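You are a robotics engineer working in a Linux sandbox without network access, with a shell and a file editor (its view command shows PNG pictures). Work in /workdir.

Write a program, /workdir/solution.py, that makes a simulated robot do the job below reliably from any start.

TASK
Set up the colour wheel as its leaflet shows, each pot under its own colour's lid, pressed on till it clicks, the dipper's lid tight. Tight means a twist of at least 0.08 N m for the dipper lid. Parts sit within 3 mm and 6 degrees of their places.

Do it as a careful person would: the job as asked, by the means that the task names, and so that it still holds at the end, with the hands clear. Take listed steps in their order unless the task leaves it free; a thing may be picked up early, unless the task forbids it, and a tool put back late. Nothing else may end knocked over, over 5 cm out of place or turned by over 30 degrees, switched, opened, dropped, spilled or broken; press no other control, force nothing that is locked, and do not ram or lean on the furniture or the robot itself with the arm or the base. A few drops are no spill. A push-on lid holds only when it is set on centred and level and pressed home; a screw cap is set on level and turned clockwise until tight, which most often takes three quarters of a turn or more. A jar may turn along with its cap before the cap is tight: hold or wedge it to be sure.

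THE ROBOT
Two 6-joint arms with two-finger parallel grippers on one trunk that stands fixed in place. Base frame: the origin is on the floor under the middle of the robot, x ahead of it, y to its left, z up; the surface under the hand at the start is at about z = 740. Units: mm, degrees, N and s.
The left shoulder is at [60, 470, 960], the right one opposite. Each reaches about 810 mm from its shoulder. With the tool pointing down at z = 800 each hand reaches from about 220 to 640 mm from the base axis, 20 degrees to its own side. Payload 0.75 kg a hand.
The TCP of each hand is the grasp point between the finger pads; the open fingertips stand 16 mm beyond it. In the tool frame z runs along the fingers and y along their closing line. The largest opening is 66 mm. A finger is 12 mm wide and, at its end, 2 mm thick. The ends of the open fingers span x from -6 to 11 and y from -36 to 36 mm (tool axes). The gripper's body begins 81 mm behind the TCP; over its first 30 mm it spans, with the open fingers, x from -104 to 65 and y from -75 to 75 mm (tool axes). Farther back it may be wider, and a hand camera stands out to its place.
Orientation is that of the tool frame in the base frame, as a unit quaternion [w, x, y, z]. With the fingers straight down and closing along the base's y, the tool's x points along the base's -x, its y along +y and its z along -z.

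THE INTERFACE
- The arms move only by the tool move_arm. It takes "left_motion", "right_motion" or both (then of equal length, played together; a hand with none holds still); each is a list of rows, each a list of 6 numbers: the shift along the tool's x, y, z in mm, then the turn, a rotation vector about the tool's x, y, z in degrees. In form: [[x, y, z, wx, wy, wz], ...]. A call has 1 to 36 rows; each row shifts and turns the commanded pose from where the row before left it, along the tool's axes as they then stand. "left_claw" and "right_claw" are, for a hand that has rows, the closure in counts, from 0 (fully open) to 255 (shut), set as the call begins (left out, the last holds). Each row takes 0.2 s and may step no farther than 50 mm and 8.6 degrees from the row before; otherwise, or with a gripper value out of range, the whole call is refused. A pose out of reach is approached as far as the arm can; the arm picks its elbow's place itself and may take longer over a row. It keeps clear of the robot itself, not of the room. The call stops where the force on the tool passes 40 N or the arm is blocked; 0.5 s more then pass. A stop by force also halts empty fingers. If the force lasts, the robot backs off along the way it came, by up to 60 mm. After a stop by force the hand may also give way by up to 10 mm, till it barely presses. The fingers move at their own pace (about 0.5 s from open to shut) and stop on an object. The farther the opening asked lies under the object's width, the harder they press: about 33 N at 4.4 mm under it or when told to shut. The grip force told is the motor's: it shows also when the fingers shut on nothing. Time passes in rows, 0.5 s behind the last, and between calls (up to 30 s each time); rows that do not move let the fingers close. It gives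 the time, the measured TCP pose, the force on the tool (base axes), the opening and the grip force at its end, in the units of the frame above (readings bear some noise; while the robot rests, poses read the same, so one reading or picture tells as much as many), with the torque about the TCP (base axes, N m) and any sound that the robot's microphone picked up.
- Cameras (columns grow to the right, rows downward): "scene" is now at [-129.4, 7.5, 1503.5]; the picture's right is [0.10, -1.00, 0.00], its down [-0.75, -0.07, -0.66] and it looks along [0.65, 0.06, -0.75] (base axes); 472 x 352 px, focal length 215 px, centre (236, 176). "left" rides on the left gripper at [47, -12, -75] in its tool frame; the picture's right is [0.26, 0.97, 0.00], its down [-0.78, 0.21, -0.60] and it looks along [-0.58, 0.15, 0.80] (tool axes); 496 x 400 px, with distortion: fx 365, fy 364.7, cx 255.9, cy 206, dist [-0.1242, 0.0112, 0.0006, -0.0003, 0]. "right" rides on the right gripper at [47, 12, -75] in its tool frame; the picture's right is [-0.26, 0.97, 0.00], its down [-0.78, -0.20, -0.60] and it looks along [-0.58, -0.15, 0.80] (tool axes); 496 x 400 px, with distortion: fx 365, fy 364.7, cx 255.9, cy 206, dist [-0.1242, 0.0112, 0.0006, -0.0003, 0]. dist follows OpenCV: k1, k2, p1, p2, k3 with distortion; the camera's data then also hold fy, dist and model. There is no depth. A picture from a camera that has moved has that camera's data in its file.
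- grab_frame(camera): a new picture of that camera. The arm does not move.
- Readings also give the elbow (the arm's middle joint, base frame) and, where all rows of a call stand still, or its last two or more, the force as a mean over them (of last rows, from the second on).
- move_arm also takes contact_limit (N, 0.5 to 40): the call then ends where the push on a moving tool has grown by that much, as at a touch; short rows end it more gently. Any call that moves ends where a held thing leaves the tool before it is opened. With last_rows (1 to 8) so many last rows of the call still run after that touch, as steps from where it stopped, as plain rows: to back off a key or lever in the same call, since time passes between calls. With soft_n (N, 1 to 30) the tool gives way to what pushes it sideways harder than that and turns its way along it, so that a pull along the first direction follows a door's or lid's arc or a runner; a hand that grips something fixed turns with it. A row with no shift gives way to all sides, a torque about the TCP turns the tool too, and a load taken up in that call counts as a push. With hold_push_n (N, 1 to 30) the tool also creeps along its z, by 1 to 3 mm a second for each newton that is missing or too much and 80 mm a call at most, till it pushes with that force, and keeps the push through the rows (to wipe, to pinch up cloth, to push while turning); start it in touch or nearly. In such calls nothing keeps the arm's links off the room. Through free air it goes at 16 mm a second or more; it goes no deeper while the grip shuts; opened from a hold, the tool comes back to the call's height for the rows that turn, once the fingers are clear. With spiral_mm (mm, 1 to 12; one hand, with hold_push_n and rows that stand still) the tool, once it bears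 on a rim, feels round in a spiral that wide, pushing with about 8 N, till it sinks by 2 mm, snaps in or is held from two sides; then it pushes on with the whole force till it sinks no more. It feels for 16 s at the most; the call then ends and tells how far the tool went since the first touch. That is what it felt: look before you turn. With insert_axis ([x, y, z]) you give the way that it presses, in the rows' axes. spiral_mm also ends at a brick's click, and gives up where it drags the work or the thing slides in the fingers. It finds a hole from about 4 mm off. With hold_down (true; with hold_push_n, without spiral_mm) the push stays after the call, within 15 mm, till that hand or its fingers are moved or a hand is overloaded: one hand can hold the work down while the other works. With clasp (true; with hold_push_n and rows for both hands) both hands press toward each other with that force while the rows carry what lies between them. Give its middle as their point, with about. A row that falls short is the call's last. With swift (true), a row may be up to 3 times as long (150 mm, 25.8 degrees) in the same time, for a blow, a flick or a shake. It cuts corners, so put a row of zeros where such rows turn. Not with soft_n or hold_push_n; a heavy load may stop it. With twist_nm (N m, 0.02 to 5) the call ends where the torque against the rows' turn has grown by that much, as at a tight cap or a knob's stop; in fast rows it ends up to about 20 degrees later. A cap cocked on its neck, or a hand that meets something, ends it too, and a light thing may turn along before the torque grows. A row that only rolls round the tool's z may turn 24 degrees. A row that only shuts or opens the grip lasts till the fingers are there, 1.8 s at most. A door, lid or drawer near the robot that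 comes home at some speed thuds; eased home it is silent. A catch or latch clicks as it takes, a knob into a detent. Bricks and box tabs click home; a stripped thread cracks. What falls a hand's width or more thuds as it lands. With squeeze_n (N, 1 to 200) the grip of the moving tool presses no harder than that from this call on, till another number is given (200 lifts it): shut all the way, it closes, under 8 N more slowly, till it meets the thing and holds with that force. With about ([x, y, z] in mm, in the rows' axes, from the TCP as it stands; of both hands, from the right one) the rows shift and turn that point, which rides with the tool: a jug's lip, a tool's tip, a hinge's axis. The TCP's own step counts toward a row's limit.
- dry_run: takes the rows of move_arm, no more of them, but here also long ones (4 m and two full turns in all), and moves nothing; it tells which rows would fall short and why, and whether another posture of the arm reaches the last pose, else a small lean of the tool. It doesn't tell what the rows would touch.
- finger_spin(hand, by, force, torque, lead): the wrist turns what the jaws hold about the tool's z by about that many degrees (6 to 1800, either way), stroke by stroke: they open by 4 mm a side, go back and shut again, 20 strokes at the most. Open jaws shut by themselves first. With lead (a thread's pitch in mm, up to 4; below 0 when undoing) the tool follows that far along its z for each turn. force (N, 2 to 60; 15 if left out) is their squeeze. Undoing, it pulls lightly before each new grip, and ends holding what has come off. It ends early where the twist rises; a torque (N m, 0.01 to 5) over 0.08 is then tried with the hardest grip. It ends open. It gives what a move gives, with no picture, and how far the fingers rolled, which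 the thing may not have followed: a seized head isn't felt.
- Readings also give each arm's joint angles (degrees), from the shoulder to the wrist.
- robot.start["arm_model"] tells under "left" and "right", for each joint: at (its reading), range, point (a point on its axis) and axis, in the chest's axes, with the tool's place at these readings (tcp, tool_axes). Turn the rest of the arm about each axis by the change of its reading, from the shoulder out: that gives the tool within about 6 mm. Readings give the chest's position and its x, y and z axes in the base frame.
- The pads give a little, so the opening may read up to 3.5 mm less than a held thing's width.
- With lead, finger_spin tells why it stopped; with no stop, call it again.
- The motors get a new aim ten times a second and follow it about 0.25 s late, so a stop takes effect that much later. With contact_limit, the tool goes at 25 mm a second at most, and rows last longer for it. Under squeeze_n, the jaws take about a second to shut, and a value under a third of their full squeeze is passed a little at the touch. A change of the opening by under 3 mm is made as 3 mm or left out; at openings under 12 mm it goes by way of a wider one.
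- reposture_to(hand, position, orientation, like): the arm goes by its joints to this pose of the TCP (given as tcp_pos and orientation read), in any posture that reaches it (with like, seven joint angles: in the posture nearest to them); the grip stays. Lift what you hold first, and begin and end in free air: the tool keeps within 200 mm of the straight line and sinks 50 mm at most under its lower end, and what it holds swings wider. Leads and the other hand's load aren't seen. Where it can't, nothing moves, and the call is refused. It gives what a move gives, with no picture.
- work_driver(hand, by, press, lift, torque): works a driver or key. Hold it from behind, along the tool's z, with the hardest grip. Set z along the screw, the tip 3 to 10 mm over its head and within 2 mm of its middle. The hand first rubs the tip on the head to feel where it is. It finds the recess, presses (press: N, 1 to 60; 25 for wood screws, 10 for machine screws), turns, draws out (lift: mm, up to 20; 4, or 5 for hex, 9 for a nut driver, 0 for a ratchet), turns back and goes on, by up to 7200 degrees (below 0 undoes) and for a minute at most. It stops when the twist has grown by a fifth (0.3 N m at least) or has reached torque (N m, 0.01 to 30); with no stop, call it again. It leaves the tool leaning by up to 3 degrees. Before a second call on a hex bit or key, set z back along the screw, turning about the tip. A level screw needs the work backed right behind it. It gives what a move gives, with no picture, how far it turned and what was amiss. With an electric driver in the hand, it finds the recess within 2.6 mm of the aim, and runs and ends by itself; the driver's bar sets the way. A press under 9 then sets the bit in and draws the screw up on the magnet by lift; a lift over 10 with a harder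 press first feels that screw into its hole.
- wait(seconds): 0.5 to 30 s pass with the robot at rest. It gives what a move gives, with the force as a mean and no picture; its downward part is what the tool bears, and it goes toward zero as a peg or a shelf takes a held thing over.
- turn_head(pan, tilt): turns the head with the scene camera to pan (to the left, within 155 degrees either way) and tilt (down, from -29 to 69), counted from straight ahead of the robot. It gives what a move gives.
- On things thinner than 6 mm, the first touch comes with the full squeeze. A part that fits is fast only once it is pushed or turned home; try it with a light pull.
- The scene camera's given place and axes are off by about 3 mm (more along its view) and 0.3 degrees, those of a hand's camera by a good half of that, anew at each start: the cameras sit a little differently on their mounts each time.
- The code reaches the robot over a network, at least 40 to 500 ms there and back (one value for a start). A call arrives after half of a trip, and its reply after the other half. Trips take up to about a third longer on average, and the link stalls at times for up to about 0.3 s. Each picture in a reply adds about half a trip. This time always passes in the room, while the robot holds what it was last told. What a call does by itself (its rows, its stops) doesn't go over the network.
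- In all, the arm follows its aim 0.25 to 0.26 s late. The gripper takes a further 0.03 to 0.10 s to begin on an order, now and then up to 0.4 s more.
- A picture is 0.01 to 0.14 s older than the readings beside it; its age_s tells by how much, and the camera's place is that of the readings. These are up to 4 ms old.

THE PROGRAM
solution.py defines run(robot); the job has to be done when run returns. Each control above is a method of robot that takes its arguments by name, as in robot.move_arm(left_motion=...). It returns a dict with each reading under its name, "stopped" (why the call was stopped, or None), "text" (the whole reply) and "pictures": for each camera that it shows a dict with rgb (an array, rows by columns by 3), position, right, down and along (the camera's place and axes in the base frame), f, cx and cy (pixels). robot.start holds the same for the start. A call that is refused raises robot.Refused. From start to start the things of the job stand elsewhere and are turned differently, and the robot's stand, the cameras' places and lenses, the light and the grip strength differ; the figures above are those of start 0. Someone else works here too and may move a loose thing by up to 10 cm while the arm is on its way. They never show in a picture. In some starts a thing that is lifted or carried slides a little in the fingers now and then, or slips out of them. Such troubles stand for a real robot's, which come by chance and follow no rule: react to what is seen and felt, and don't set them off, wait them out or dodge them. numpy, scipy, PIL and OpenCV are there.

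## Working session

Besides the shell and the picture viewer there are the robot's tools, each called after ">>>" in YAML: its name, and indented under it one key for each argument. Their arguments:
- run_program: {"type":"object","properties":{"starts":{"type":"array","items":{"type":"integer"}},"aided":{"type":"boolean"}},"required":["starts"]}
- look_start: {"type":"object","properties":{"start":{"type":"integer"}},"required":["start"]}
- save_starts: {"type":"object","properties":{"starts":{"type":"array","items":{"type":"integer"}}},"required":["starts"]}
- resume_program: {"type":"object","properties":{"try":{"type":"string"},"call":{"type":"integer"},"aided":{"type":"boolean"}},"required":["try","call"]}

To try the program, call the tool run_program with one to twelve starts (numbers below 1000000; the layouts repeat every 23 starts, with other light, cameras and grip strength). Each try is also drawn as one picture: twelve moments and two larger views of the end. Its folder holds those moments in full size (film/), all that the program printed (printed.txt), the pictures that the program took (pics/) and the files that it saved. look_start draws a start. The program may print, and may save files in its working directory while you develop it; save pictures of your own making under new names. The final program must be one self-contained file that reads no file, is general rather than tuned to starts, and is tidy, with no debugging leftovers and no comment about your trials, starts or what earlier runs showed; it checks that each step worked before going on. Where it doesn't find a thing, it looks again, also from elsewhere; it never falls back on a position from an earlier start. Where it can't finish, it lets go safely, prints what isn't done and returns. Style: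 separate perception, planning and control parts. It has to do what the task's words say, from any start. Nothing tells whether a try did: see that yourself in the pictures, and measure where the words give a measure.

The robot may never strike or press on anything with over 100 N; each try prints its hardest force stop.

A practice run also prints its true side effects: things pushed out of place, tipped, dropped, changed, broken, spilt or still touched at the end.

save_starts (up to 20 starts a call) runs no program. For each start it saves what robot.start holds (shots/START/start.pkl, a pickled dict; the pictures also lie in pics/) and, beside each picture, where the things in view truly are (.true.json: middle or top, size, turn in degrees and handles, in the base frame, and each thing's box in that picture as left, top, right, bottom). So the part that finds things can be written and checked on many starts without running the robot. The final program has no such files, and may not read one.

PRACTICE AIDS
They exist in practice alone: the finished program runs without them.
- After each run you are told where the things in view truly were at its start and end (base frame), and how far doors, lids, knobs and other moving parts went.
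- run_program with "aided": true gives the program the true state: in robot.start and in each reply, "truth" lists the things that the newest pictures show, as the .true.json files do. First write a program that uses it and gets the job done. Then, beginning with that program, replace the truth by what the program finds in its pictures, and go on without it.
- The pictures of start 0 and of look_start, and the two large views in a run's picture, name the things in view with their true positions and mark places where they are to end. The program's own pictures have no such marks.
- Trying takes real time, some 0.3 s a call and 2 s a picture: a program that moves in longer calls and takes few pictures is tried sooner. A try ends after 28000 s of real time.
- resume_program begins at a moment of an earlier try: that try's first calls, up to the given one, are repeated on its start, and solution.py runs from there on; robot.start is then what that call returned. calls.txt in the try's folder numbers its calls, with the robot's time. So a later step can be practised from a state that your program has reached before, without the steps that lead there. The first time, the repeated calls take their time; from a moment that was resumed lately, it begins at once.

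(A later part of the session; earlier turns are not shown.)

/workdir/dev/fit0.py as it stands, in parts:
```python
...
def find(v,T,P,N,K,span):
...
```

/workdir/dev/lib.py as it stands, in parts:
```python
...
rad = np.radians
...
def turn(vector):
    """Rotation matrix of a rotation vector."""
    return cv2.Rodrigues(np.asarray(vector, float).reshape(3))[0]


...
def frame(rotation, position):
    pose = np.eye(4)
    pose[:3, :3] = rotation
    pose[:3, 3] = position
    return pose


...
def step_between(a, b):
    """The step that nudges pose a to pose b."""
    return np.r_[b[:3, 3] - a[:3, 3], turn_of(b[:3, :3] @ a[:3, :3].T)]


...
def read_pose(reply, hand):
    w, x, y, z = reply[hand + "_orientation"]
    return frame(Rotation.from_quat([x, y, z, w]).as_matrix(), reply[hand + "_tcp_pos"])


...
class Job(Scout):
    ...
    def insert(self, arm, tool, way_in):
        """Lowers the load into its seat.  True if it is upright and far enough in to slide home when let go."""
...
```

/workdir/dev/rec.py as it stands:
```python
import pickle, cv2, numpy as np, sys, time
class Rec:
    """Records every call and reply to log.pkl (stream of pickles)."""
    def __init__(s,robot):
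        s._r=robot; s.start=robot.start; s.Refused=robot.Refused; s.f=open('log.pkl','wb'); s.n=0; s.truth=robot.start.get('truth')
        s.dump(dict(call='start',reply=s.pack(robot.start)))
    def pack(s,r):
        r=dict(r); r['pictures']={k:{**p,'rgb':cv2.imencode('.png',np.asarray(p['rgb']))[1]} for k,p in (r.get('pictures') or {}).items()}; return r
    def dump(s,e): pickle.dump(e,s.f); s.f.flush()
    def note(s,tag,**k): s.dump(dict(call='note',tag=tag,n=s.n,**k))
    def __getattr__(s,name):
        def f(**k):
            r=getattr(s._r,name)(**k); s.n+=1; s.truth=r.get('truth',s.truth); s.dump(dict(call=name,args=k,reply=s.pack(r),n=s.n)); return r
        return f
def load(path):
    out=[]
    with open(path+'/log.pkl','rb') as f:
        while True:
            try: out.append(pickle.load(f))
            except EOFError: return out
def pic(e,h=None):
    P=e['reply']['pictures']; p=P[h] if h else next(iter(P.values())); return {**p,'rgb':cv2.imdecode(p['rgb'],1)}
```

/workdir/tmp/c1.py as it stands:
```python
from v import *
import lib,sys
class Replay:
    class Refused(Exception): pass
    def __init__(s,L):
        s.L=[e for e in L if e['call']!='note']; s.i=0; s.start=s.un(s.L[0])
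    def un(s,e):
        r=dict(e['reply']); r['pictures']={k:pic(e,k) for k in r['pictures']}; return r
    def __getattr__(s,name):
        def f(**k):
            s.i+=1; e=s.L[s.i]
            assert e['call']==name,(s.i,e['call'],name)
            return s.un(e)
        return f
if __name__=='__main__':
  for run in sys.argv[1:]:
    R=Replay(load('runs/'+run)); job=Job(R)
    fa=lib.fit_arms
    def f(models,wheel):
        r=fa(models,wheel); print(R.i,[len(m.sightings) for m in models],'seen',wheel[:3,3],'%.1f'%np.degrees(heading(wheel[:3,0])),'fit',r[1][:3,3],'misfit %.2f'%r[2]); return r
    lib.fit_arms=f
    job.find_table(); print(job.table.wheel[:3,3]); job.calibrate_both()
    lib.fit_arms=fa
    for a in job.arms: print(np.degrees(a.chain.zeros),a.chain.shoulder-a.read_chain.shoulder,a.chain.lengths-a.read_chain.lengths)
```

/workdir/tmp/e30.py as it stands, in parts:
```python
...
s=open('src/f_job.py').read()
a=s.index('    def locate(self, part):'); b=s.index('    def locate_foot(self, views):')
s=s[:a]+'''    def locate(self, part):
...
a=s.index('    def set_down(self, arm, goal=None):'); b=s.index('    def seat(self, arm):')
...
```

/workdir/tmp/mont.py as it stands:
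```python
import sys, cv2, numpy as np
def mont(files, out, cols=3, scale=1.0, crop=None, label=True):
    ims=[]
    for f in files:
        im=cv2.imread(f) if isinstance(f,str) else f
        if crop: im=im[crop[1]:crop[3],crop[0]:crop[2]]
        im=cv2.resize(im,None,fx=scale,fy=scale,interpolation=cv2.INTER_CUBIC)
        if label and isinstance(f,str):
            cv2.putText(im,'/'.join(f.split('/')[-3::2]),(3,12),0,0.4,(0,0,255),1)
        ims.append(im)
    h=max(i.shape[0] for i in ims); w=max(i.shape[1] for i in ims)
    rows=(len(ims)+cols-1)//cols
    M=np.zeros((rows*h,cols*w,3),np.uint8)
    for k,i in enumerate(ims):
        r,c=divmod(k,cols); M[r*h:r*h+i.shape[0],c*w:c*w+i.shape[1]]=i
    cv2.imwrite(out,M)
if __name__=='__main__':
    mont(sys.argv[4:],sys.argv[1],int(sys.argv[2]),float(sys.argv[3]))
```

```bash
cd /workdir && cat src/f_job.py; cat dev/hook.py; cat dev/resume.py; cat tmp/st.py
```

```text
# ======================================================================================
# The job: finding its bearings
# ======================================================================================

# Views of the wheel for calibration: distance, and the tool's yaw, pitch and roll in degrees.
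CALIBRATION_VIEWS = ((300, 0, -10, 0), (240, 35, 5, 0), (330, 30, 0, 35), (220, 0, 12, -30), (250, -35, 5, 0),
                     (330, -30, 0, -35), (210, 0, 12, 30), (250, 0, 22, 0), (185, 0, 5, 0))
HEAD_POSES = ((0, 50), (0, 38), (25, 50), (-25, 50), (0, 62))


class Stuck(Exception):
    """The job can't go on."""


class Scout:
    """Moves the hands' cameras over the table and keeps the table's model up to date."""

    def __init__(self, robot):
        self.robot = robot
        self.arms = [Arm(robot, hand) for hand in HANDS]
        self.out = set(self.arms)  # the arms that aren't parked
        self.unsure = set()  # the loose parts that may have tumbled
        self.table = None

    def travel(self, arm, goal, opening=FULL_OPENING):
        """Takes the tool up, across and down to the goal.  False if the arm was stopped."""
        for other in self.out - {arm}:
            self.park(other)
        self.out.add(arm)
        up, *across = carrying(arm, self.table, goal) if arm.load else crossing(arm, goal)
        return ((up[2, 3] < arm.pose[2, 3] + 3 or arm.move(up, speed=110.0))
                and arm.move(*across, speed=130.0 if arm.load else 220.0, opening=None if arm.load else opening)
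                and (abs(across[-1][2, 3] - goal[2, 3]) < 1 or arm.move(goal, speed=110.0)))

    def park(self, arm):
        up, *across = crossing(arm, parking(arm))
        arm.move(up, speed=110.0)
        arm.move(*across, speed=220.0, opening=FULL_OPENING)
        self.out.discard(arm)

    def find_table(self):
        """Finds the wheel and the mat with the head's camera."""
        for arm in self.arms:
            self.park(arm)
        for pan, tilt in HEAD_POSES:
            self.robot.turn_head(pan=pan, tilt=tilt)
            picture = self.robot.grab_frame(camera="scene")["pictures"]["scene"]
            view = View(picture, camera_pose(picture))
            wheel, contrast = search_wheel(view, upright(view.on_level(view.centre, WHEEL_Z)), 330)
            if contrast > 0.45:
                self.table = Table(search_mat(view, wheel[:3, 3]), wheel)
                return
        raise Stuck("the colour wheel was not found")

    def calibrate(self, arm):
        """Fits the arm's errors to views of the wheel, starting afresh if the wheel is moved.
        Gives what the fit was made from."""
        table, model = self.table, None
        for distance, *turns in CALIBRATION_VIEWS * 4:
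            goal = viewpoint(arm, table, table.wheel[:3, 3], distance, *rad(turns))
            if goal is None or not self.travel(arm, goal):
                continue
            picture = arm.picture()
            if model is None:
                start = self.robot.start
                arm.mount = locate_camera([(start["pictures"][arm.hand], start[arm.hand + "_gripper_width"]),
                                           (picture, arm.opening)], arm.mount)
                model = ArmModel(arm.read_chain, arm.mount, [])
            view = arm.view(picture)
            seen = sight_bare_wheel(view, table.wheel, oriented=bool(model.sightings))
            if seen is None:
                continue
            if np.linalg.norm(seen[:3, 3] - table.wheel[:3, 3]) > 35:
                model.sightings.clear()
            model.sightings.append((arm.angles, inverse(view.pose) @ seen))
            [truth], wheel, misfit = fit_arms([model], levelled(seen, WHEEL_Z))
            if misfit > 1.5:
                del model.sightings[:-1]
                table.wheel = levelled(seen, WHEEL_Z)
                continue
            (arm.chain, arm.mount), table.wheel = truth, wheel
            if len(model.sightings) == len(CALIBRATION_VIEWS):
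                return model
        raise Stuck(f"the {arm.hand} hand's camera gave no steady view of the wheel")

    def calibrate_both(self):
        """Calibrates each arm, makes sure that both saw the wheel in one place, and fits them together."""
        models, wheels = {}, {}
        for arm in self.arms:
            models[arm], wheels[arm] = self.calibrate(arm), self.table.wheel
        for arm in self.arms * 3:
            moved = inverse(wheels[arm]) @ self.find_wheel(arm)
            if np.linalg.norm(moved[:3, 3]) < 3:
                break
            wheels[arm] = self.table.wheel
            models[arm].sightings[:] = [(angles, seen @ moved) for angles, seen in models[arm].sightings]
        truths, self.table.wheel, _ = fit_arms(list(models.values()), levelled(self.table.wheel, WHEEL_Z))
        for arm, truth in zip(models, truths):
            arm.chain, arm.mount = truth

    def find_wheel(self, arm):
        """Looks for the wheel from above, and all round its last place if it isn't there."""
        table = self.table
        for offset in ((0, 0), (0, 90), (0, -90), (90, 0), (-90, 0)):
            goal = viewpoint(arm, table, table.wheel[:3, 3] + [*offset, 0], 300, pitch=rad(-15), high=0.1)
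            if goal is not None and self.travel(arm, goal):
                view = arm.view()
                guess, _ = search_wheel(view, table.wheel, 140, table.empty_wells())
                if self.update_wheel(arm, view, guess, (10, 6, 3, 2), least=50):
                    return table.wheel
        raise Stuck("the colour wheel was lost")

    def update_wheel(self, arm, view, guess, spans=(6, 3, 2), least=12):
        """Fits the wheel near a guess, leaving out what parts cover.  False if it isn't there."""
        table = self.table
        view = view.without([apply(guess @ seat, part_shape(part.kind)) for part, seat in table.seated.items()]
                            + [apply(pose, part_shape(part.kind)) for part, pose in table.loose.items()]
                            + [apply(arm.pose, points) for points in arm.load_shape()])
        outline = wheel_outline(table.empty_wells(), THE_DIPPER not in table.seated)
        if (pose := recognise_wheel(view, guess, outline, spans, least)) is not None:
            table.wheel = pose
        return pose is not None

    def look_down(self, point):
        """A view from high above a point, by the nearer hand that can give one; None if none can."""
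        for arm in sorted(self.arms, key=lambda arm: -arm.side * point[1] - 40 * (arm in self.out)):
            goal = viewpoint(arm, self.table, point, 290, pitch=rad(-21), high=0.2)
            if goal is not None and self.travel(arm, goal):
                return arm.view()
        return None

    def survey(self):
        """Looks over the whole table: first for the mat's edges, then for all parts."""
        table = self.table
        views = [view for view in map(self.look_down, survey_spots(table, 0)) if view]
        doubt = doubt_of(8, 0.1, 0.02, 1.5)
        table.mat = fit_outline(views, table.mat, mat_outline(), (24, 12, 6, 3), doubt, slack=1.5).pose
        table.loose = agree([sighting for view in views for sighting in sight_parts(view, table)])
        missing = [part for part in STEPS if part not in table.loose]
        gaps = survey_spots(table, 1) + survey_spots(table, 2)
        if missing and not any(found for _, found in self.search(missing, gaps)):
            raise Stuck(", ".join(f"the {part}" for part in missing if part not in table.loose) + " could not be found")

    def search(self, wanted, spots):
        """Looks at one spot after another and takes note of parts that have moved.  Yields each view,
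        and whether the wanted parts have been found."""
        table, known, sightings = self.table, self.table.poses(), []
        for view in filter(None, map(self.look_down, spots)):
            sightings += [sighting for sighting in sight_parts(view, table) if not mistaken(sighting, known)]
            found = agree(sightings)
            table.loose.update({part: pose for part, pose in found.items() if part not in table.loose
                                or np.linalg.norm(pose[:3, 3] - table.loose[part][:3, 3]) > 10})
            for part in wanted:
                pose = recognise(view, part, table.loose[part]) if part in table.loose else None
                if pose is not None and not mistaken(Sighting(part, view.eye, pose, 1.0), table.poses()):
                    table.loose[part] = found[part] = pose
            yield view, all(part in found for part in wanted)

    def look_round(self, point, count=3):
        """Close views of a point from some sides."""
        arm, views = max(self.arms, key=lambda arm: arm.side * point[1]), []
        for yaw in rad(40) * (np.arange(count) - (count - 1) / 2):
            goal = viewpoint(arm, self.table, point, 185, yaw, rad(-10), high=0.0)
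            if goal is not None and self.travel(arm, goal):
                views.append(arm.view())
        return views

    def locate(self, part):
        """Makes sure where a loose part is, looking ever farther round its last place, and closely at
        whatever may be the part."""
        def found_among(points):
            for point in sorted(points, key=lambda point: np.linalg.norm(point - place)):
                tries = sum(np.linalg.norm(point - other) < 15 for other in examined)
                examined.append(point)
                if tries < 2 and self.examine(part, point, self.look_round(point, 3 + tries)):
                    return True
            return False

        def on_wheel(point):
            return table.off_wheel(point) < part.kind.radius

        table, examined = self.table, []
        place, seat = (middle_of(part.kind, pose) for pose in (table.loose[part], table.seat(part)))
        if (part in self.unsure or on_wheel(place)) and found_among([place, seat] if on_wheel(place) else [place]):
            return
        spots = sorted((spot for sweep in range(3) for spot in survey_spots(table, sweep)),
                       key=lambda spot: np.linalg.norm(spot - place))
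        for view, found in self.search([part], [place, *(place + ring(70.0, 4)[0]), *spots]):
            middle = middle_of(part.kind, table.loose[part])
            if found and (part in self.unsure or on_wheel(middle)) and found_among([middle]):
                return
            if found and not on_wheel(middle) and (part is not THE_DIPPER or self.locate_foot(self.look_round(middle))):
                return
            if found_among(traces_of(view, table, part)):
                return
        raise Stuck(f"the {part} could not be found")

    def examine(self, part, point, views):
        """Looks in close views for a part that may rest near a point in any way.  False if it isn't there."""
        table = self.table
        pose = find_pose(views, part, point) if len(views) > 1 else None
        if pose is None or table.is_another(part, pose) or table.sinks(part.kind, pose):
            return False
        table.loose[part] = table.settled(part.kind, pose)
        return part is not THE_DIPPER or tilt_of(pose) > TIPPED or self.locate_foot(views)

    def locate_foot(self, views):
        """Finds out how the dipper's six-sided foot is turned.  False if the views don't agree."""
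        sights = [(view, seen) for view in views
                  if (seen := recognise(view, THE_DIPPER, self.table.loose[THE_DIPPER])) is not None]
        if len(sights) < 2 or np.ptp([seen[:3, 3] for _, seen in sights], axis=0).max() > 5:
            return False
        pose = sights[-1][1]
        self.table.loose[THE_DIPPER] = frame(turn_onto(UP, pose[:3, 2]) @ turn_z(orient_dipper(sights)), pose[:3, 3])
        return True


import sys, time, pickle, functools, traceback
sys.path.insert(0, '/workdir/dev')
from rec import Rec
np.set_printoptions(precision=1, suppress=True, linewidth=200)
TAG = ['']
ROBOT = [None]
TRACE = open('trace.txt', 'w', buffering=1)
DEPTH = [0]
def log(*a): print('%4d' % ROBOT[0].n, ' ' * DEPTH[0], *a, file=TRACE)
_view = Arm.view
def _logged_view(self, picture=None):
    v = _view(self, picture)
    self.robot.note(TAG[0] or sys._getframe(1).f_code.co_name, hand=self.hand, camera=v.pose, tool=self.pose, opening=self.opening)
    return v
Arm.view = _logged_view

def part_named(name):
    if name == 'water dipper': return THE_DIPPER
    if name == 'dipper lid': return THE_CAP
    w = name.split()
    if name.endswith('paint pot'): return Part(POT, w[0])
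    if name.endswith('pot lid'): return Part(LID, w[0])

def true_pose(e):
    p = part_named(e['name']); t = rad(e['tilt']); ax = np.array([-np.sin(t), 0, np.cos(t)])
    c = np.array(e['centre'], float)
    if t < 0.05: return frame(turn_z(rad(e['yaw'])), [c[0], c[1], e['foot_top_z'][0] + p.kind.height])
    return stance(c + ax * p.kind.height / 2, ax)

def show(x):
    if isinstance(x, Arm): return x.hand[0].upper()
    if isinstance(x, Part): return str(x)
    if isinstance(x, Kind): return x.name
    if isinstance(x, Move): return 'Move(%.1f %s lean %s goal %s)' % (x.cost, show(x.arm), x.arm and round(np.degrees(np.arccos(-x.grasp[2, 2])) * np.sign(x.grasp[2, 0] * -1)), show(x.goal))
    if isinstance(x, np.ndarray) and x.shape == (4, 4): return '%s<%.1f@%.0f' % (x[:3, 3], np.degrees(tilt_of(x)), np.degrees(heading(x[:3, 2])))
    if isinstance(x, (float, np.floating)): return '%.2f' % x
    if isinstance(x, tuple): return '(' + ' '.join(show(y) for y in x) + ')'
    if isinstance(x, (View, Table, list, Scout)): return ''
    return str(x)

def truth_of(part):
    return [(e['centre'], e['tilt'], e['yaw']) for e in ROBOT[0].truth or [] if part_named(e['name']) == part]

def traced(f, enter=True):
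    @functools.wraps(f)
    def g(*a, **k):
        head = f.__name__ + ' ' + ' '.join(filter(None, (show(x) for x in a)))
        if enter: log('>', head); DEPTH[0] += 1
        try: r = f(*a, **k)
        finally: DEPTH[0] -= enter
        log('<', f.__name__ if enter else head, '=', show(r), *(truth_of(a[1]) if f.__name__ in ('recognise', 'find_pose') else ()))
        return r
    return g

for name in ('install', 'carry', 'make_room', 'seat', 'set_down', 'screw', 'press', 'survey', 'calibrate_both', 'drag_wheel', 'review', 'turn_over'):
    if hasattr(Job, name): setattr(Job, name, traced(getattr(Job, name)))
for name in ('pick', 'hover', 'lower', 'inspect', 'stroke', 'find_wheel', 'locate', 'locate_foot', 'locate_closely', 'locate_lying_dipper', 'insert', 'check_seat', 'let_go'):
    if hasattr(Job, name): setattr(Job, name, traced(getattr(Job, name), False))
recognise, orient_dipper, find_pose = traced(recognise, False), traced(orient_dipper, False), traced(find_pose, False)
_traces_of = traces_of
def traces_of(view, table, part):
    r = _traces_of(view, table, part); log('traces', len(r), *truth_of(part)); return r
Arm.settle = traced(Arm.settle, False)
_held = recognise_held
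def recognise_held(view, part, tool, guess):
    r = _held(view, part, tool, guess); log('< recognise', part, show(guess), '=', show(r), *truth_of(part)); return r
_wiggle = Job.wiggle
def _logged_wiggle(self, arm, tool, steps):
    _wiggle(self, arm, tool, steps); log('< wiggled = %.2f' % (arm.pose[2, 3] - tool[2, 3]))
Job.wiggle = _logged_wiggle
_plan_move = plan_move
def plan_move(arms, table, part, direct=True):
    m = _plan_move(arms, table, part, direct); log('plan', str(part), show(table.loose[part]), show(m)); return m
_take = Arm._take
def _logged_take(self, reply):
    _take(self, reply)
    if reply.get('stopped') or reply.get('heard'): log('!!', self.hand, reply.get('stopped'), reply.get('heard'), self.pose[:3, 3], reply[self.hand + '_force'], reply[self.hand + '_moment'], self.opening)
Arm._take = _logged_take
_slip = Slipped.__init__
def _logged_slip(self, *a):
    _slip(self, *a); log('SLIP')
Slipped.__init__ = _logged_slip
_update = Scout.update_wheel
def _logged_update(self, *a, **k):
    old = self.table.wheel; ok = _update(self, *a, **k)
    log('wheel', ok, step_between(old, self.table.wheel)[:3], '%.1f' % np.degrees(step_between(old, self.table.wheel)[5])); return ok
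Scout.update_wheel = _logged_update

def snapshot(job):
    state = {k: v for k, v in job.__dict__.items() if k not in ('robot', 'arms', 'out', 'table')}
    arms = [{k: (v.__dict__ if isinstance(v, Chain) else v) for k, v in a.__dict__.items() if k not in ('robot', 'reply', 'load')} for a in job.arms]
    t = job.table
    return dict(arms=arms, out=[a.hand for a in job.out], done=[STEPS.index(p) for p in job.done], mat=t.mat, wheel=t.wheel,
                loose={STEPS.index(p): v for p, v in t.loose.items()}, seated={STEPS.index(p): v for p, v in t.seated.items()})
_carry = Job.carry
def _saved_carry(self, part, *a, **k):
    self.robot.note('state', part=STEPS.index(part), state=snapshot(self)); return _carry(self, part, *a, **k)
Job.carry = _saved_carry

_run = run
def run(robot):
    ROBOT[0] = robot = Rec(robot)
    t0 = time.process_time()
    try: _run(robot)
    except Exception: log(traceback.format_exc()); print(traceback.format_exc()[-600:])
    print('calls', robot.n, 'cpu %.0f' % (time.process_time() - t0))

import sys
sys.path.insert(0, '/workdir/dev')
from rec import load, pic
def rebuild(robot, run, call):
    """The job as it was at a call of an earlier try (table as at the last snapshot before it)."""
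    L = [e for e in load('/workdir/runs/' + run) if e.get('n', 0) <= call]
    st = dict(L[0]['reply']); st['pictures'] = {k: pic(L[0], k) for k in st['pictures']}
    class Proxy:
        start = st
        def __getattr__(s, name): return getattr(robot, name)
    job = Job(Proxy())
    S = [e for e in L if e['call'] == 'note' and e['tag'] == 'state'][-1]['state']
    for a, saved in zip(job.arms, S['arms']):
        for e in L:
            if e['call'] == 'move_arm' and a.hand + '_motion' in e['args']:
                for r in e['args'][a.hand + '_motion']: a.command = a.command @ frame(turn(rad(r[3:])), r[:3])
                a._take(e['reply'])
                if e['reply']['stopped']: a.command = a.read_chain.pose(a.angles)
        c = saved['chain']; a.chain = Chain(c['shoulder'], c['lengths'], c['zeros'])
        a.mount, a.bias, a.play, a.heard = saved['mount'], saved['bias'], saved['play'], ''
    job.table = Table(S['mat'], S['wheel'])
    job.table.loose = {STEPS[k]: v for k, v in S['loose'].items()}
    job.table.seated = {STEPS[k]: v for k, v in S['seated'].items()}
    job.done = [STEPS[k] for k in S['done']]
    job.out = {a for a in job.arms if np.linalg.norm(a.pose[:3, 3] - parking(a)[:3, 3]) > 40}
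    return job
from v import *
def state(run,call):
    L=load('runs/'+run); st=dict(L[0]['reply']); st['pictures']={k:pic(L[0],k) for k in st['pictures']}
    class P: start=st
    job=Job(P); S=[e for e in L if e['call']=='note' and e['tag']=='state' and e['n']<=call][-1]['state']
    for a,sv in zip(job.arms,S['arms']):
        c=sv['chain']; a.chain=Chain(c['shoulder'],c['lengths'],c['zeros']); a.mount=sv['mount']; a.angles=sv['angles']
    t=job.table=Table(S['mat'],S['wheel']); t.loose={STEPS[k]:v for k,v in S['loose'].items()}; t.seated={STEPS[k]:v for k,v in S['seated'].items()}
    return job
```

```bash
cd /workdir && cat tmp/d1.py; cat > tmp/d3.py <<'E'
import sys; sys.path.insert(0,'tmp')
from v import *
L=load('runs/038_start146')
for e in L:
    if e['call']=='move_arm' and 553<=e['n']<=566:
        r=e['reply']; a=e['args']
        print(e['n'], {k:(len(v) if isinstance(v,list) else v) for k,v in a.items()}, r['right_tcp_pos'], r['right_joint angles'])
        if 'out of reach' in r['text']: print('   ', r['text'][:900])
E
python3 tmp/d3.py
```

```text
from c1 import *
import pickle
out={}
for run in sys.argv[2:]:
    R=Replay(load('runs/'+run)); job=Job(R); rows=out[run]=[]
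    fl=Arm.follow
    def follow(self,path,learn=True,**o):
        b=self.bias.copy(); p=self.play.copy(); a0=self.angles.copy(); cmds,way=self.lead(path)
        r=fl(self,path,learn,**o)
        f=sys._getframe(1); names=[]
        while len(names)<3: names.append(f.f_code.co_name); f=f.f_back
        rows.append(dict(n=R.i,rows=len(path),learn=learn,by='<'.join(names),err=step_between(self.pose,self.chain.pose(path[-1])),pos=self.pose[:3,3],force=self.reply[self.hand+'_force'],bias=b,play=p,a0=a0,a=self.angles.copy(),want=path[-1],hand=self.hand,way=way,load=str(self.load)))
        return r
    Arm.follow=follow
    try: job.perform()
    except Exception as e: print(run,'ended',R.i,repr(e)[:80])
    Arm.follow=fl
pickle.dump(out,open(sys.argv[1],'wb'))
553 {'right_motion': 1} [350.1, 57.9, 763.7] [74.0, 59.5, 0.0, 61.6, -53.1, 56.8, 102.5]
554 {'right_motion': 1} [349.2, 57.0, 763.1] [74.2, 59.5, 0.0, 61.7, -53.0, 57.1, 102.3]
555 {'right_motion': 1} [345.8, 59.9, 763.5] [74.5, 59.5, 0.0, 61.5, -53.0, 57.0, 102.1]
556 {'right_motion': 4, 'squeeze_n': 200.0, 'right_claw': 255} [345.5, 60.3, 764.3] [74.6, 59.5, 0.0, 61.5, -53.0, 57.1, 102.0]
557 {'right_motion': 6} [344.8, 58.5, 846.9] [74.6, 50.3, 0.0, 62.6, -49.4, 62.6, 94.6]
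558 {'right_motion': 24} [317.8, -59.7, 853.6] [62.9, 68.9, 0.0, 21.9, -15.3, 125.7, 1.0]
    t: 913.1
left_tcp_pos: [287.2, 473.4, 949.3]
left_orientation: [-0.001, 0.029, 1.0, 0.004]
left_force: [1.9, -0.8, 0.1]
left_moment: [0.01, 0.02, 0.03]
left_gripper_width: 65.9
left_gripper_force: 0.1
left_joint angles: [-0.5, -20.7, 0.0, 132.8, -0.5, 68.1, -3.6]
left_elbow: [9.0, 470.0, 1261.9]
right_tcp_pos: [317.8, -59.7, 853.6]
right_orientation: [-0.194, -0.45, 0.828, -0.272]
right_force: [4.4, 7.6, -1.3]
right_moment: [-0.08, -0.03, -0.05]
right_gripper_width: 28.3
right_gripper_force: 32.7
right_joint angles: [62.9, 68.9, 0.0, 21.9, -15.3, 125.7, 1.0]
right_elbow: [197.0, -202.0, 1013.0]
right hand out of reach, approached as far as the arm can: row 19 (row 19: joint 5 at its end (1 is at the shoulder); short by 7.0 mm and 3.0 degrees)
right joints allow a turn about the tool's z of: [170.0, -170.0]
chest position: [0.2, -0.1, 960.1]
chest axes: [[1.0, 0.0, 0.0], [0.0, 1.0, 0.0], 
559 {'right_motion': 3} [315.1, -61.7, 861.0] [62.8, 66.7, 0.0, 24.8, -14.4, 125.2, 1.0]
560 {'right_motion': 6} [315.9, -69.1, 857.5] [61.6, 66.7, 0.0, 26.0, -12.1, 125.9, -2.6]
    t: 915.9
left_tcp_pos: [287.1, 473.4, 949.3]
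left_orientation: [-0.001, 0.028, 1.0, 0.004]
left_force: [1.2, -0.4, -1.1]
left_moment: [0.01, -0.04, 0.01]
left_gripper_width: 65.9
left_gripper_force: 0.1
left_joint angles: [-0.5, -20.8, 0.0, 132.8, -0.5, 68.1, -3.6]
left_elbow: [9.0, 470.0, 1261.9]
right_tcp_pos: [315.9, -69.1, 857.5]
right_orientation: [-0.235, -0.473, 0.812, -0.249]
right_force: [4.8, 8.5, -2.6]
right_moment: [0.02, -0.1, -0.03]
right_gripper_width: 28.3
right_gripper_force: 32.8
right_joint angles: [61.6, 66.7, 0.0, 26.0, -12.1, 125.9, -2.6]
right_elbow: [202.0, -206.9, 1024.0]
right hand out of reach, approached as far as the arm can: row 2 (row 2: joint 5 at its end (1 is at the shoulder); short by 3.0 mm and 5.0 degrees)
right joints allow a turn about the tool's z of: [170.0, -170.0]
chest position: [0.2, -0.1, 960.1]
chest axes: [[1.0, 0.0, 0.0], [0.0, 1.0, 0.0], 
561 {'right_motion': 5} [310.6, -81.3, 853.1] [60.6, 64.7, 0.0, 32.0, -9.6, 125.2, -9.6]
562 {'right_motion': 4} [314.1, -77.1, 826.0] [60.5, 69.1, 0.0, 28.3, -9.6, 124.2, -9.7]
564 {'right_motion': 10} [300.8, -113.2, 788.3] [62.5, 58.4, 0.0, 57.8, -14.5, 104.8, -14.6]
565 {'right_motion': 5} [301.9, -115.0, 787.0] [62.3, 58.7, 0.0, 57.7, -14.7, 105.0, -14.6]
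566 {'right_motion': 5} [301.1, -115.6, 784.2] [62.2, 59.4, 0.0, 57.2, -14.5, 105.5, -14.9]
```

```bash
cd /workdir && cat > tmp/d4.py <<'E'
import sys,glob; sys.path.insert(0,'tmp')
from v import *
import collections
for run in sorted(glob.glob('runs/0*_start*')):
    try: L=load(run)
    except Exception as ex: continue
    for e in L:
        if e['call']=='move_arm' and isinstance(e.get('reply'),dict) and 'out of reach' in e['reply'].get('text',''):
            t=e['reply']['text']; i=t.find('out of reach')
            print(run,e['n'],[len(v) for k,v in e['args'].items() if 'motion' in k], t[max(0,i-20):i+330].replace('\n',' '))
E
timeout 500 python3 tmp/d4.py | cut -c1-420 | head -40
```

```text
Traceback (most recent call last):
  File "/workdir/tmp/d4.py", line 8, in <module>
    if e['call']=='move_arm' and isinstance(e.get('reply'),dict) and 'out of reach' in e['reply'].get('text',''):
       ~^^^^^^^^
KeyError: 'call'
```

```bash
cd /workdir && sed -i "s/if e\['call'\]=='move_arm'/if e.get('call')=='move_arm'/" tmp/d4.py && timeout 550 python3 tmp/d4.py > tmp/d4.txt; wc -l tmp/d4.txt; cut -c1-330 tmp/d4.txt | tail -25
```

```text
9 tmp/d4.txt
runs/007_start0 102 [5]  1001.0] right hand out of reach, approached as far as the arm can: row 2 (row 2: joint 2 at its end (1 is at the shoulder); short by 5.0 mm and 0.0 degrees) right joints allow a turn about the tool's z of: [170.0, -170.0] chest position: [0.1, -0.0, 960.0] chest axes: [[1.0, 0.0, 0.0], [0.0, 1.0, 0.0], [
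runs/007_start0 104 [7]  1002.0] right hand out of reach, approached as far as the arm can: row 3 (row 3: joint 2 at its end (1 is at the shoulder); short by 11.0 mm and 0.0 degrees) right joints allow a turn about the tool's z of: [170.0, -170.0] chest position: [0.1, -0.0, 960.0] chest axes: [[1.0, 0.0, 0.0], [0.0, 1.0, 0.0], 
runs/029_start22 498 [4] , 1008.0] left hand out of reach, approached as far as the arm can: row 3 (row 3: joint 2, 5 at its end (1 is at the shoulder); short by 7.0 mm and 0.0 degrees) right_tcp_pos: [281.1, -472.0, 948.5] right_orientation: [-0.008, 0.033, 0.999, 0.018] right_force: [1.7, 0.4, -0.7] right_moment: [0.01, -0.02,
runs/029_start22 500 [3] , 1013.0] left hand out of reach, approached as far as the arm can: row 3 (row 3: joint 5 at its end (1 is at the shoulder); short by 9.0 mm and 1.0 degrees) right_tcp_pos: [281.0, -472.0, 948.5] right_orientation: [-0.008, 0.033, 0.999, 0.018] right_force: [2.2, -0.6, 0.3] right_moment: [-0.02, -0.02, -
runs/029_start22 502 [3] , 1030.1] left hand out of reach, approached as far as the arm can: row 1 (row 1: joint 5 at its end (1 is at the shoulder); short by 9.0 mm and 1.0 degrees) right_tcp_pos: [281.0, -472.1, 948.5] right_orientation: [-0.008, 0.033, 0.999, 0.018] right_force: [0.6, 0.7, 1.0] right_moment: [0.0, -0.01, -0.0
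runs/032_start34 96 [1] , 1004.1] left hand out of reach, approached as far as the arm can: row 1 (row 1: joint 2 at its end (1 is at the shoulder); short by 6.0 mm and 1.0 degrees) right_tcp_pos: [279.4, -483.4, 948.2] right_orientation: [-0.014, -0.062, 0.997, -0.042] right_force: [2.2, 0.4, 1.1] right_moment: [0.01, -0.04, -0
runs/035_start23 538 [3] , 1002.2] left hand out of reach, approached as far as the arm can: row 1 (row 1: joint 2 at its end (1 is at the shoulder); short by 3.0 mm and 1.0 degrees) right_tcp_pos: [287.5, -470.4, 950.6] right_orientation: [0.013, 0.0, 1.0, 0.011] right_force: [-0.2, -0.9, -0.5] right_moment: [0.0, -0.03, 0.0] r
runs/038_start146 558 [24]  1013.0] right hand out of reach, approached as far as the arm can: row 19 (row 19: joint 5 at its end (1 is at the shoulder); short by 7.0 mm and 3.0 degrees) right joints allow a turn about the tool's z of: [170.0, -170.0] chest position: [0.2, -0.1, 960.1] chest axes: [[1.0, 0.0, 0.0], [0.0, 1.0, 0.
runs/038_start146 560 [6]  1024.0] right hand out of reach, approached as far as the arm can: row 2 (row 2: joint 5 at its end (1 is at the shoulder); short by 3.0 mm and 5.0 degrees) right joints allow a turn about the tool's z of: [170.0, -170.0] chest position: [0.2, -0.1, 960.1] chest axes: [[1.0, 0.0, 0.0], [0.0, 1.0, 0.0],
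```

```bash
cd /workdir && cat > tmp/d5.py <<'E'
import sys; sys.path.insert(0,'tmp')
from v import *
def show(run,hand,lo,hi):
    L=load('runs/'+run); cmd=read_pose(L[0]['reply'],hand)
    print(run)
    for e in L:
        if e.get('call')=='move_arm' and hand+'_motion' in e['args']:
            for r in e['args'][hand+'_motion']: cmd=cmd@frame(turn(rad(r[3:])),r[:3])
            p=read_pose(e['reply'],hand); s=step_between(p,cmd)
            if lo<=e['n']<=hi: print(e['n'],len(e['args'][hand+'_motion']),'cmd-meas',s[:3].round(1),np.degrees(s[3:]).round(1),'OOR' if 'out of reach' in e['reply']['text'] else '', e['reply']['stopped'] or '', e['reply'][hand+'_joint angles'])
            if e['reply']['stopped']: cmd=p
show('038_start146','right',550,590)
show('029_start22','left',490,520)
show('032_start34','left',92,104)
show('035_start23','left',533,546)
E
python3 tmp/d5.py
```

```text
038_start146
550 4 cmd-meas [ 2.1 -2.7 -5.7] [-0.5  1.1 -0.5]   [76.5, 53.6, 0.0, 64.7, -51.3, 60.3, 101.7]
552 7 cmd-meas [ 1.6  0.4 -2.3] [ 0.1  0.9 -0.6]   [74.0, 59.5, 0.0, 61.7, -52.9, 56.6, 102.5]
553 1 cmd-meas [-5.4  3.6  3.7] [ 0.1  0.7 -0.1]   [74.0, 59.5, 0.0, 61.6, -53.1, 56.8, 102.5]
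554 1 cmd-meas [-6.1  2.  -4.2] [-0.4  0.8 -0. ]   [74.2, 59.5, 0.0, 61.7, -53.0, 57.1, 102.3]
555 1 cmd-meas [-2.   6.1 11.9] [ 1.3  0.4 -0.1]   [74.5, 59.5, 0.0, 61.5, -53.0, 57.0, 102.1]
556 4 cmd-meas [-1.7  5.7 11.1] [ 1.3  0.5 -0.2]   [74.6, 59.5, 0.0, 61.5, -53.0, 57.1, 102.0]
557 6 cmd-meas [ 0.8  5.6 15.5] [ 1.5  0.4 -0.4]   [74.6, 50.3, 0.0, 62.6, -49.4, 62.6, 94.6]
558 24 cmd-meas [ -4.2 -20.2   0.8] [-1.6 19.4  6.7] OOR  [62.9, 68.9, 0.0, 21.9, -15.3, 125.7, 1.0]
559 3 cmd-meas [ -0.2 -17.3  -0.9] [-2.  19.2  6.6]   [62.8, 66.7, 0.0, 24.8, -14.4, 125.2, 1.0]
560 6 cmd-meas [ -2.7 -30.9  -0.8] [-3.  32.3 12.4] OOR  [61.6, 66.7, 0.0, 26.0, -12.1, 125.9, -2.6]
561 5 cmd-meas [  2.2 -29.5   1.9] [-4.1 36.9 14.1]   [60.6, 64.7, 0.0, 32.0, -9.6, 125.2, -9.6]
562 4 cmd-meas [-21.5 -37.3  -4.2] [-4.5 37.2 14.4]   [60.5, 69.1, 0.0, 28.3, -9.6, 124.2, -9.7]
564 10 cmd-meas [-35.7 -41.7  11.7] [-4.4 36.5 14.3]   [62.5, 58.4, 0.0, 57.8, -14.5, 104.8, -14.6]
565 5 cmd-meas [-33.6 -44.3  10.8] [-4.8 37.3 14.2]   [62.3, 58.7, 0.0, 57.7, -14.7, 105.0, -14.6]
566 5 cmd-meas [-34.6 -44.6  13. ] [-4.5 37.1 14.4]   [62.2, 59.4, 0.0, 57.2, -14.5, 105.5, -14.9]
567 4 cmd-meas [-36.  -45.3  13.9] [-4.7 37.1 14.5]   [62.2, 59.5, 0.0, 57.3, -14.5, 105.2, -15.2]
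568 4 cmd-meas [-36.9 -44.8  14.2] [-4.6 37.1 14.8]   [62.2, 59.6, 0.0, 57.3, -14.5, 105.5, -15.3]
569 4 cmd-meas [-37.7 -44.2  15.5] [-4.5 37.1 14.6]   [62.2, 59.6, 0.0, 57.6, -14.6, 105.3, -15.7]
570 4 cmd-meas [-38.3 -44.2  14.9] [-4.4 37.  14.7]   [62.2, 59.7, 0.0, 57.4, -14.5, 105.7, -16.1]
571 3 cmd-meas [-42.  -45.2  16.5] [-4.5 37.1 14.7]   [62.3, 60.4, 0.0, 57.3, -14.4, 104.8, -16.0]
572 3 cmd-meas [-41.3 -46.6  15.8] [-4.4 36.3 14.3]   [62.7, 60.2, 0.0, 57.8, -15.1, 104.4, -15.0]
573 4 cmd-meas [-41.3 -46.6  15.7] [-4.4 36.3 14.3]   [62.8, 60.1, 0.0, 57.8, -15.1, 104.4, -15.0]
574 6 cmd-meas [-23.9 -37.1   9.8] [-4.3 37.  14.9]   [64.2, 60.9, 0.0, 47.6, -16.3, 113.4, -15.4]
575 4 cmd-meas [  2.7 -31.5  12.2] [-3.6 36.2 14.6]   [64.7, 56.1, 0.0, 49.9, -16.9, 114.4, -14.6]
576 9 cmd-meas [ 82.7 -24.6   2.9] [-4.2 36.4 13.8]   [59.6, 23.6, 0.0, 77.5, 0.1, 97.7, 4.4]
578 6 cmd-meas [ -1.5 -38.4   1.3] [-5.3 37.1 14.3]   [56.3, 22.6, 0.0, 102.7, -1.5, 53.5, -3.3]
579 3 cmd-meas [ -7.1 -35.1   2.7] [-4.4 36.7 14. ]   [55.9, 24.4, 0.0, 102.7, -1.3, 52.0, -3.7]
581 8 cmd-meas [-39.7 -48.8  11.1] [-5.  37.2 14.5]   [55.6, 31.3, 0.0, 103.2, -1.1, 44.7, -3.7]
582 1 cmd-meas [-31.2 -38.   23.1] [-3.2 36.  14.4]   [55.7, 31.3, 0.0, 103.0, -1.5, 45.8, -3.2]
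583 4 cmd-meas [-32.1 -39.2  21.4] [-3.6 36.3 14.4]   [55.8, 31.1, 0.0, 102.9, -1.7, 45.7, -3.2]
584 4 cmd-meas [-13.2 -33.6  14.5] [-3.6 36.3 14.3]   [55.8, 26.7, 0.0, 102.7, -1.8, 49.4, -3.1]
585 12 cmd-meas [-34.   -2.2 -95. ] [-4.5 36.  13.9]   [44.7, 48.7, 0.0, 52.7, -0.9, 79.4, 15.1]
586 3 cmd-meas [-43.9   0.8 -94.1] [-4.  35.9 14.5]   [44.7, 49.8, 0.0, 52.2, -1.3, 78.6, 15.2]
588 9 cmd-meas [-60.6  -9.9 -81.6] [-4.9 36.7 14.7]   [45.2, 47.3, 0.0, 63.3, -1.6, 68.9, 6.1]
589 1 cmd-meas [-61.   -7.9 -78.2] [-4.3 36.4 15.1]   [45.3, 47.7, 0.0, 63.1, -1.6, 68.6, 6.1]
590 1 cmd-meas [-61.3  -8.7 -78.8] [-4.4 36.5 15. ]   [45.4, 47.7, 0.0, 63.1, -1.6, 68.5, 6.1]
029_start22
490 4 cmd-meas [-3.3  5.4 -4.7] [ 1.2  0.2 -0.3]   [61.2, 17.3, 0.0, 139.0, -91.6, 36.5, 143.5]
492 7 cmd-meas [ 2.   4.3 -2.6] [ 0.6 -0.3  0. ]   [57.0, 27.6, 0.0, 135.7, -105.9, 36.2, 155.4]
493 1 cmd-meas [-3.   8.3 -5.1] [ 1.4  0.2 -0.1]   [57.0, 27.7, 0.0, 135.7, -106.5, 36.3, 156.0]
494 1 cmd-meas [-2.5  7.8 -5.4] [ 1.2  0.3 -0.1]   [57.0, 27.7, 0.0, 136.0, -106.6, 36.4, 156.0]
495 4 cmd-meas [-2.6  6.3 -5. ] [ 1.1  0.4 -0.5]   [57.0, 27.8, 0.0, 136.0, -106.3, 36.7, 156.1]
496 6 cmd-meas [ 2.4 -0.8  4.4] [-0.1 -0.8 -0.5]   [56.9, 9.5, 0.0, 136.9, -82.0, 34.6, 126.5]
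497 24 cmd-meas [-0.8 -0.6 -1.4] [ 0.8  2.7 -1. ]   [67.1, 67.6, 0.0, 27.1, -19.3, 125.6, -30.0]
498 4 cmd-meas [ -4.3  -2.7 -20.1] [ 1.1  2.3 -1.5] OOR  [67.2, 69.8, 0.0, 26.5, -18.3, 123.6, -28.7]
499 4 cmd-meas [-1.5 -6.7 -1.7] [-0.5  1.9 -1.5]   [67.3, 68.0, 0.0, 27.7, -19.1, 125.1, -30.0]
500 3 cmd-meas [ 0.6 -9.6  2.8] [-0.5  2.5 -1.4] OOR  [67.3, 68.8, 0.0, 27.1, -18.5, 125.6, -31.4]
501 3 cmd-meas [  1.1 -10.8   4.9] [-0.4  2.4 -1.3]   [67.3, 65.7, 0.0, 28.8, -19.0, 125.9, -32.4]
502 3 cmd-meas [  2.4 -14.3  -8.9] [0.2 3.  0.1] OOR  [67.3, 65.5, 0.0, 29.1, -19.0, 125.8, -32.4]
504 11 cmd-meas [ -1.3 -11.1 -20. ] [1.2 3.3 0.7]   [65.7, 62.9, 0.0, 49.4, -15.6, 108.4, -25.9]
505 1 cmd-meas [ -1.5  -8.1 -20.3] [1.8 3.6 0.4]   [65.7, 63.0, 0.0, 49.4, -15.6, 108.1, -25.9]
506 1 cmd-meas [ -0.9  -8.1 -20.1] [1.6 3.6 0.5]   [65.6, 63.3, 0.0, 49.4, -15.6, 108.4, -25.9]
507 1 cmd-meas [ -0.5  -8.5 -20.5] [1.4 3.5 0.4]   [65.6, 63.7, 0.0, 49.1, -15.6, 108.5, -25.9]
508 1 cmd-meas [ -0.3  -8.2 -21. ] [1.5 3.5 0.4]   [65.6, 63.7, 0.0, 49.1, -15.6, 108.5, -25.9]
509 1 cmd-meas [ -0.8  -8.7 -20.3] [1.4 3.5 0.4]   [65.5, 63.9, 0.0, 49.1, -15.6, 108.5, -25.9]
510 2 cmd-meas [ -3.6 -11.  -19.9] [1.  3.2 0.3]   [65.5, 65.0, 0.0, 48.1, -15.6, 108.4, -25.9]
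511 3 cmd-meas [ -3.9  -9.5 -19.4] [1.7 3.7 0.1]   [65.5, 65.0, 0.0, 48.2, -15.7, 108.3, -25.9]
512 4 cmd-meas [ -3.4 -10.9 -19.8] [1.2 3.6 0.1]   [65.5, 65.1, 0.0, 48.2, -15.7, 108.7, -25.9]
513 6 cmd-meas [ -1.4 -11.1 -20.5] [ 1.6  3.7 -0.6]   [66.8, 69.4, 0.0, 30.5, -16.9, 121.7, -29.2]
514 4 cmd-meas [  2.6 -13.4 -10.3] [0.3 3.  0.3]   [66.8, 66.1, 0.0, 30.6, -17.7, 124.2, -30.8]
515 9 cmd-meas [  9.  -13.5 -11.9] [0.6 3.1 0.9]   [59.0, 30.3, 0.0, 63.6, 3.4, 106.0, -0.2]
517 1 cmd-meas [  8.2 -13.1 -12.8] [0.9 3.2 0.2]   [59.0, 30.3, 0.0, 64.1, 3.4, 105.7, -0.2]
518 11 cmd-meas [  8.7 -11.   -7.3] [2.4 3.2 0.3]   [-0.8, -21.2, 0.0, 133.6, 3.9, 66.0, -3.6]
032_start34
92 3 cmd-meas [-5.1 -1.  -7.8] [ 0.4  0.  -0.7]   [38.0, 56.3, 0.0, 60.6, -55.7, 17.2, 59.2]
94 8 cmd-meas [ 3.5  4.4 -0.8] [ 0.  -0.8  0.1]   [36.9, 70.4, 0.0, 40.0, -40.2, 21.4, 42.2]
95 1 cmd-meas [2.9 4.3 3. ] [-0.3 -0.6 -0.1]   [36.8, 70.4, 0.0, 39.3, -39.4, 21.3, 41.4]
96 1 cmd-meas [-4.5 -1.8 -7.4] [ 0.7  0.1 -0.5] OOR  [36.8, 70.4, 0.0, 39.4, -39.1, 21.2, 41.2]
97 1 cmd-meas [-4.1 -0.8 -8. ] [ 0.7  0.1 -0.3]   [36.8, 70.5, 0.0, 40.4, -40.2, 20.7, 42.0]
98 4 cmd-meas [-4.3 -0.7 -8. ] [ 0.8  0.2 -0.4]   [36.8, 70.5, 0.0, 40.4, -40.4, 20.5, 42.3]
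99 6 cmd-meas [ 2.  -5.  19.6] [-0.4 -1.8 -0.6]   [36.9, 62.3, 0.0, 44.5, -33.8, 24.7, 35.2]
100 24 cmd-meas [-5.9 -2.7 -6.9] [ 0.4  1.3 -0.8]   [35.6, 48.6, 0.0, 69.7, 47.3, 85.7, -124.0]
101 4 cmd-meas [ 1.4 -0.5 -5.4] [-0.1  0.5 -0.1]   [35.4, 53.3, 0.0, 69.1, 47.9, 83.1, -127.1]
103 7 cmd-meas [-2.6 -2.4 -5. ] [-0.   0.5 -0.3]   [38.0, 57.1, 0.0, 69.6, 49.7, 79.2, -129.5]
104 2 cmd-meas [ 0.4  0.3 -5.9] [0.1 0.8 0. ]   [37.7, 57.8, 0.0, 69.3, 50.0, 79.2, -130.0]
035_start23
533 4 cmd-meas [1.  3.8 2.5] [0.5 0.4 0.4]   [21.5, 18.6, 0.0, 129.7, 31.3, 30.5, -93.3]
534 6 cmd-meas [4.2 1.9 7.2] [ 0.6 -0.4  0.2]   [21.5, 4.6, 0.0, 127.2, 22.0, 45.2, -81.4]
535 14 cmd-meas [-1.2 -2.6 -1. ] [ 0.5  0.3 -0.3]   [31.6, 67.2, 0.0, 16.9, 15.0, 91.7, -65.1]
536 1 cmd-meas [ 0.1  1.1 -1.2] [ 0.4  0.4 -0.1]   [31.6, 68.1, 0.0, 17.9, 15.1, 90.1, -65.6]
537 3 cmd-meas [-1.4 -2.  -2.3] [ 0.2  0.  -0.3]   [31.7, 71.3, 0.0, 13.6, 15.1, 91.3, -65.4]
538 3 cmd-meas [ 1.9  0.9 21.7] [-0.  -0.7  0.4] OOR  [31.7, 70.9, 0.0, 14.3, 15.2, 91.1, -65.5]
539 3 cmd-meas [ 6.4 -1.  38.8] [-0.7 -2.1  0.4]   [31.7, 71.0, 0.0, 13.2, 15.0, 93.2, -64.7]
540 11 cmd-meas [ 1.1 -1.3 32.1] [-0.7 -1.4  0.5]   [38.3, 55.3, 0.0, 38.4, -0.5, 91.3, 3.8]
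542 8 cmd-meas [ 1.3 -1.8 32.1] [-0.7 -1.2  0.2]   [42.2, 55.0, 0.0, 40.1, -1.9, 83.9, 48.1]
544 17 cmd-meas [ 5.8  4.2 32.2] [-0.3 -1.3  1.1]   [25.5, 44.1, 0.0, 68.8, 30.7, 52.8, 96.8]
545 3 cmd-meas [ 0.5  0.9 14.9] [ 0.4 -0.  -0. ]   [25.8, 44.4, 0.0, 69.3, 30.9, 51.8, 96.4]
```

```bash
cd /workdir && cat > tmp/d6.py <<'E'
import sys; sys.path.insert(0,'tmp')
from v import *
def show(run,ns):
    L=load('runs/'+run)
    for e in L:
        if e.get('call')=='move_arm' and e['n'] in ns:
            print(run,e['n'],{k:v for k,v in e['args'].items()})
            print('   ',[l for l in e['reply']['text'].split('\n') if not l.startswith(('left_','right_','chest','t:','head'))])
show('038_start146',(559,560,561))
show('035_start23',(537,538,539,545))
E
python3 tmp/d6.py | cut -c1-700; sed -n 1,272p src/a_head.py | grep -n "class Chain" -A75
```

```text
038_start146 559 {'right_motion': [[4.0185, -1.7052, -8.4442, -0.695, -0.1327, -0.1891], [1.4017, -0.6552, -1.954, -0.0046, -0.0222, 0.0082], [-2.2285, 1.5539, 5.5072, 0.1429, 0.8114, -0.1811]]}
    ["right joints allow a turn about the tool's z of: [0.0, 0.0]"]
038_start146 560 {'right_motion': [[4.0954, -2.2143, 5.5726, -2.4529, 2.0874, -4.4459], [2.4991, -1.1146, 3.7954, -1.478, 1.8173, -4.0791], [2.4589, -1.0319, 3.8531, -1.4777, 1.8169, -4.0804], [1.3256, -0.5251, 2.1506, -0.8126, 0.9992, -2.2447], [0.7141, -0.2744, 1.1826, -0.4432, 0.545, -1.2245], [0.3545, -0.134, 0.5939, -0.2216, 0.2725, -0.6123]]}
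    ['right hand out of reach, approached as far as the arm can: row 2 (row 2: joint 5 at its end (1 is at the shoulder); short by 3.0 mm and 5.0 degrees)', "right joints allow a turn about the tool's z of: [170.0, -170.0]"]
038_start146 561 {'right_motion': [[0.5147, -1.8225, 3.613, -2.0231, 2.3514, -4.1569], [2.5357, -0.3677, 2.7549, -1.1275, 1.7889, -4.0242], [1.3606, -0.134, 1.558, -0.62, 0.9838, -2.2138], [0.7306, -0.0534, 0.863, -0.3381, 0.5366, -1.2076], [0.3619, -0.0215, 0.4352, -0.169, 0.2683, -0.6038]]}
    ["right joints allow a turn about the tool's z of: [0.0, 0.0]"]
035_start23 537 {'left_motion': [[-2.8239, -0.7428, 7.3242, -0.0209, -0.1098, 0.5031], [0.5263, 0.7561, 3.3814, -0.0727, -0.0688, 0.056], [0.3253, 0.4024, 1.6914, -0.0439, -0.0172, 0.0287]], 'left_claw': 79}
    ["left joints allow a turn about the tool's z of: [110.0, -240.0]"]
035_start23 538 {'left_motion': [[2.5451, -0.1365, -6.3839, 0.4997, 0.4916, -0.8584], [-5.3655, 1.2315, -16.5663, -1.2353, -0.5595, 0.3646], [-0.2187, -0.1858, -1.0668, -0.0008, 0.0014, 0.0272]]}
    ['left hand out of reach, approached as far as the arm can: row 1 (row 1: joint 2 at its end (1 is at the shoulder); short by 3.0 mm and 1.0 degrees)', "left joints allow a turn about the tool's z of: [110.0, -240.0]"]
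035_start23 539 {'left_motion': [[0.9747, -1.0519, -3.7852, 0.6702, 0.6572, -0.5864], [-5.3676, 1.1879, -16.5946, -1.2354, -0.5587, 0.3657], [-0.2219, -0.1913, -1.0838, -0.0008, 0.0014, 0.0278]]}
    ["left joints allow a turn about the tool's z of: [0.0, -10.0]"]
035_start23 545 {'left_motion': [[-4.4388, 9.1685, 18.1929, -1.5856, -0.5059, 0.5832], [-1.279, 0.1563, 2.0749, 0.0439, -0.0292, 0.0263], [-0.6389, 0.0792, 1.0377, 0.0219, -0.0146, 0.0131]]}
    ["left joints allow a turn about the tool's z of: [270.0, -80.0]"]
227:class Chain:
228-    """Kinematics of an arm.  Its angles are: heading, lean of the upper arm, bend of the
229-    elbow, roll of the forearm, bend of the wrist and roll of the tool."""
230-
231-    def __init__(self, shoulder, lengths, zeros=np.zeros(6)):
232-        self.shoulder = np.asarray(shoulder, float)
233-        self.lengths = np.asarray(lengths, float)
234-        self.zeros = zeros
235-
236-    def links(self, angles):
237-        """The joints' axes, a point on each of them, and the tool's pose."""
238-        q = angles + self.zeros
239-        base = turn_z(q[0])
240-        forearm = base @ turn_y(q[1] + q[2])
241-        rolled = forearm @ turn_z(q[3])
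242-        tool = rolled @ turn_y(q[4]) @ turn_z(q[5])
243-        elbow = self.shoulder + self.lengths[0] * (base @ turn_y(q[1]))[:, 2]
244-        wrist = elbow + self.lengths[1] * forearm[:, 2]
245-        axes = np.array([UP, base[:, 1], base[:, 1], forearm[:, 2], rolled[:, 1], tool[:, 2]])
246-        points = np.array([self.shoulder, self.shoulder, elbow, wrist, wrist, wrist])
247-        return axes, points, frame(tool, wrist + self.lengths[2] * tool[:, 2])
248-
249-    def pose(self, angles):
250-        return self.links(angles)[2]
251-
252-    def jacobian(self, angles):
253-        axes, points, tool = self.links(angles)
254-        return np.vstack([np.cross(axes, tool[:3, 3] - points).T, axes.T])
255-
256-    def solve(self, pose):
257-        """Angles for a pose, elbow up; the elbow comes out straight where it is too far."""
258-        upper, fore, hand = self.lengths
259-        reach = pose[:3, 3] - hand * pose[:3, 2] - self.shoulder
260-        azimuth = heading(reach)
261-        cosine = (reach @ reach - upper ** 2 - fore ** 2) / (2 * upper * fore)
262-        bend = np.arccos(min(1.0, max(-1.0, cosine)))
263-        lean = (np.arctan2(np.hypot(reach[0], reach[1]), reach[2])
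264-                - np.arctan2(fore * np.sin(bend), upper + fore * np.cos(bend)))
265-        rest = (turn_z(azimuth) @ turn_y(lean + bend)).T @ pose[:3, :3]
266-        wrist = (np.arctan2(rest[1, 2], rest[0, 2]), np.arccos(min(1.0, rest[2, 2])),
267-                 np.arctan2(rest[2, 1], -rest[2, 0]))
268-        return np.array([azimuth, lean, bend, *wrist]) - self.zeros
269-
270-    def corrected(self, errors):
271-        """This chain with errors in its zeros (6), its shoulder's place (3) and lengths (3)."""
272-        return Chain(self.shoulder + errors[6:9], self.lengths + errors[9:12], errors[:6])
```

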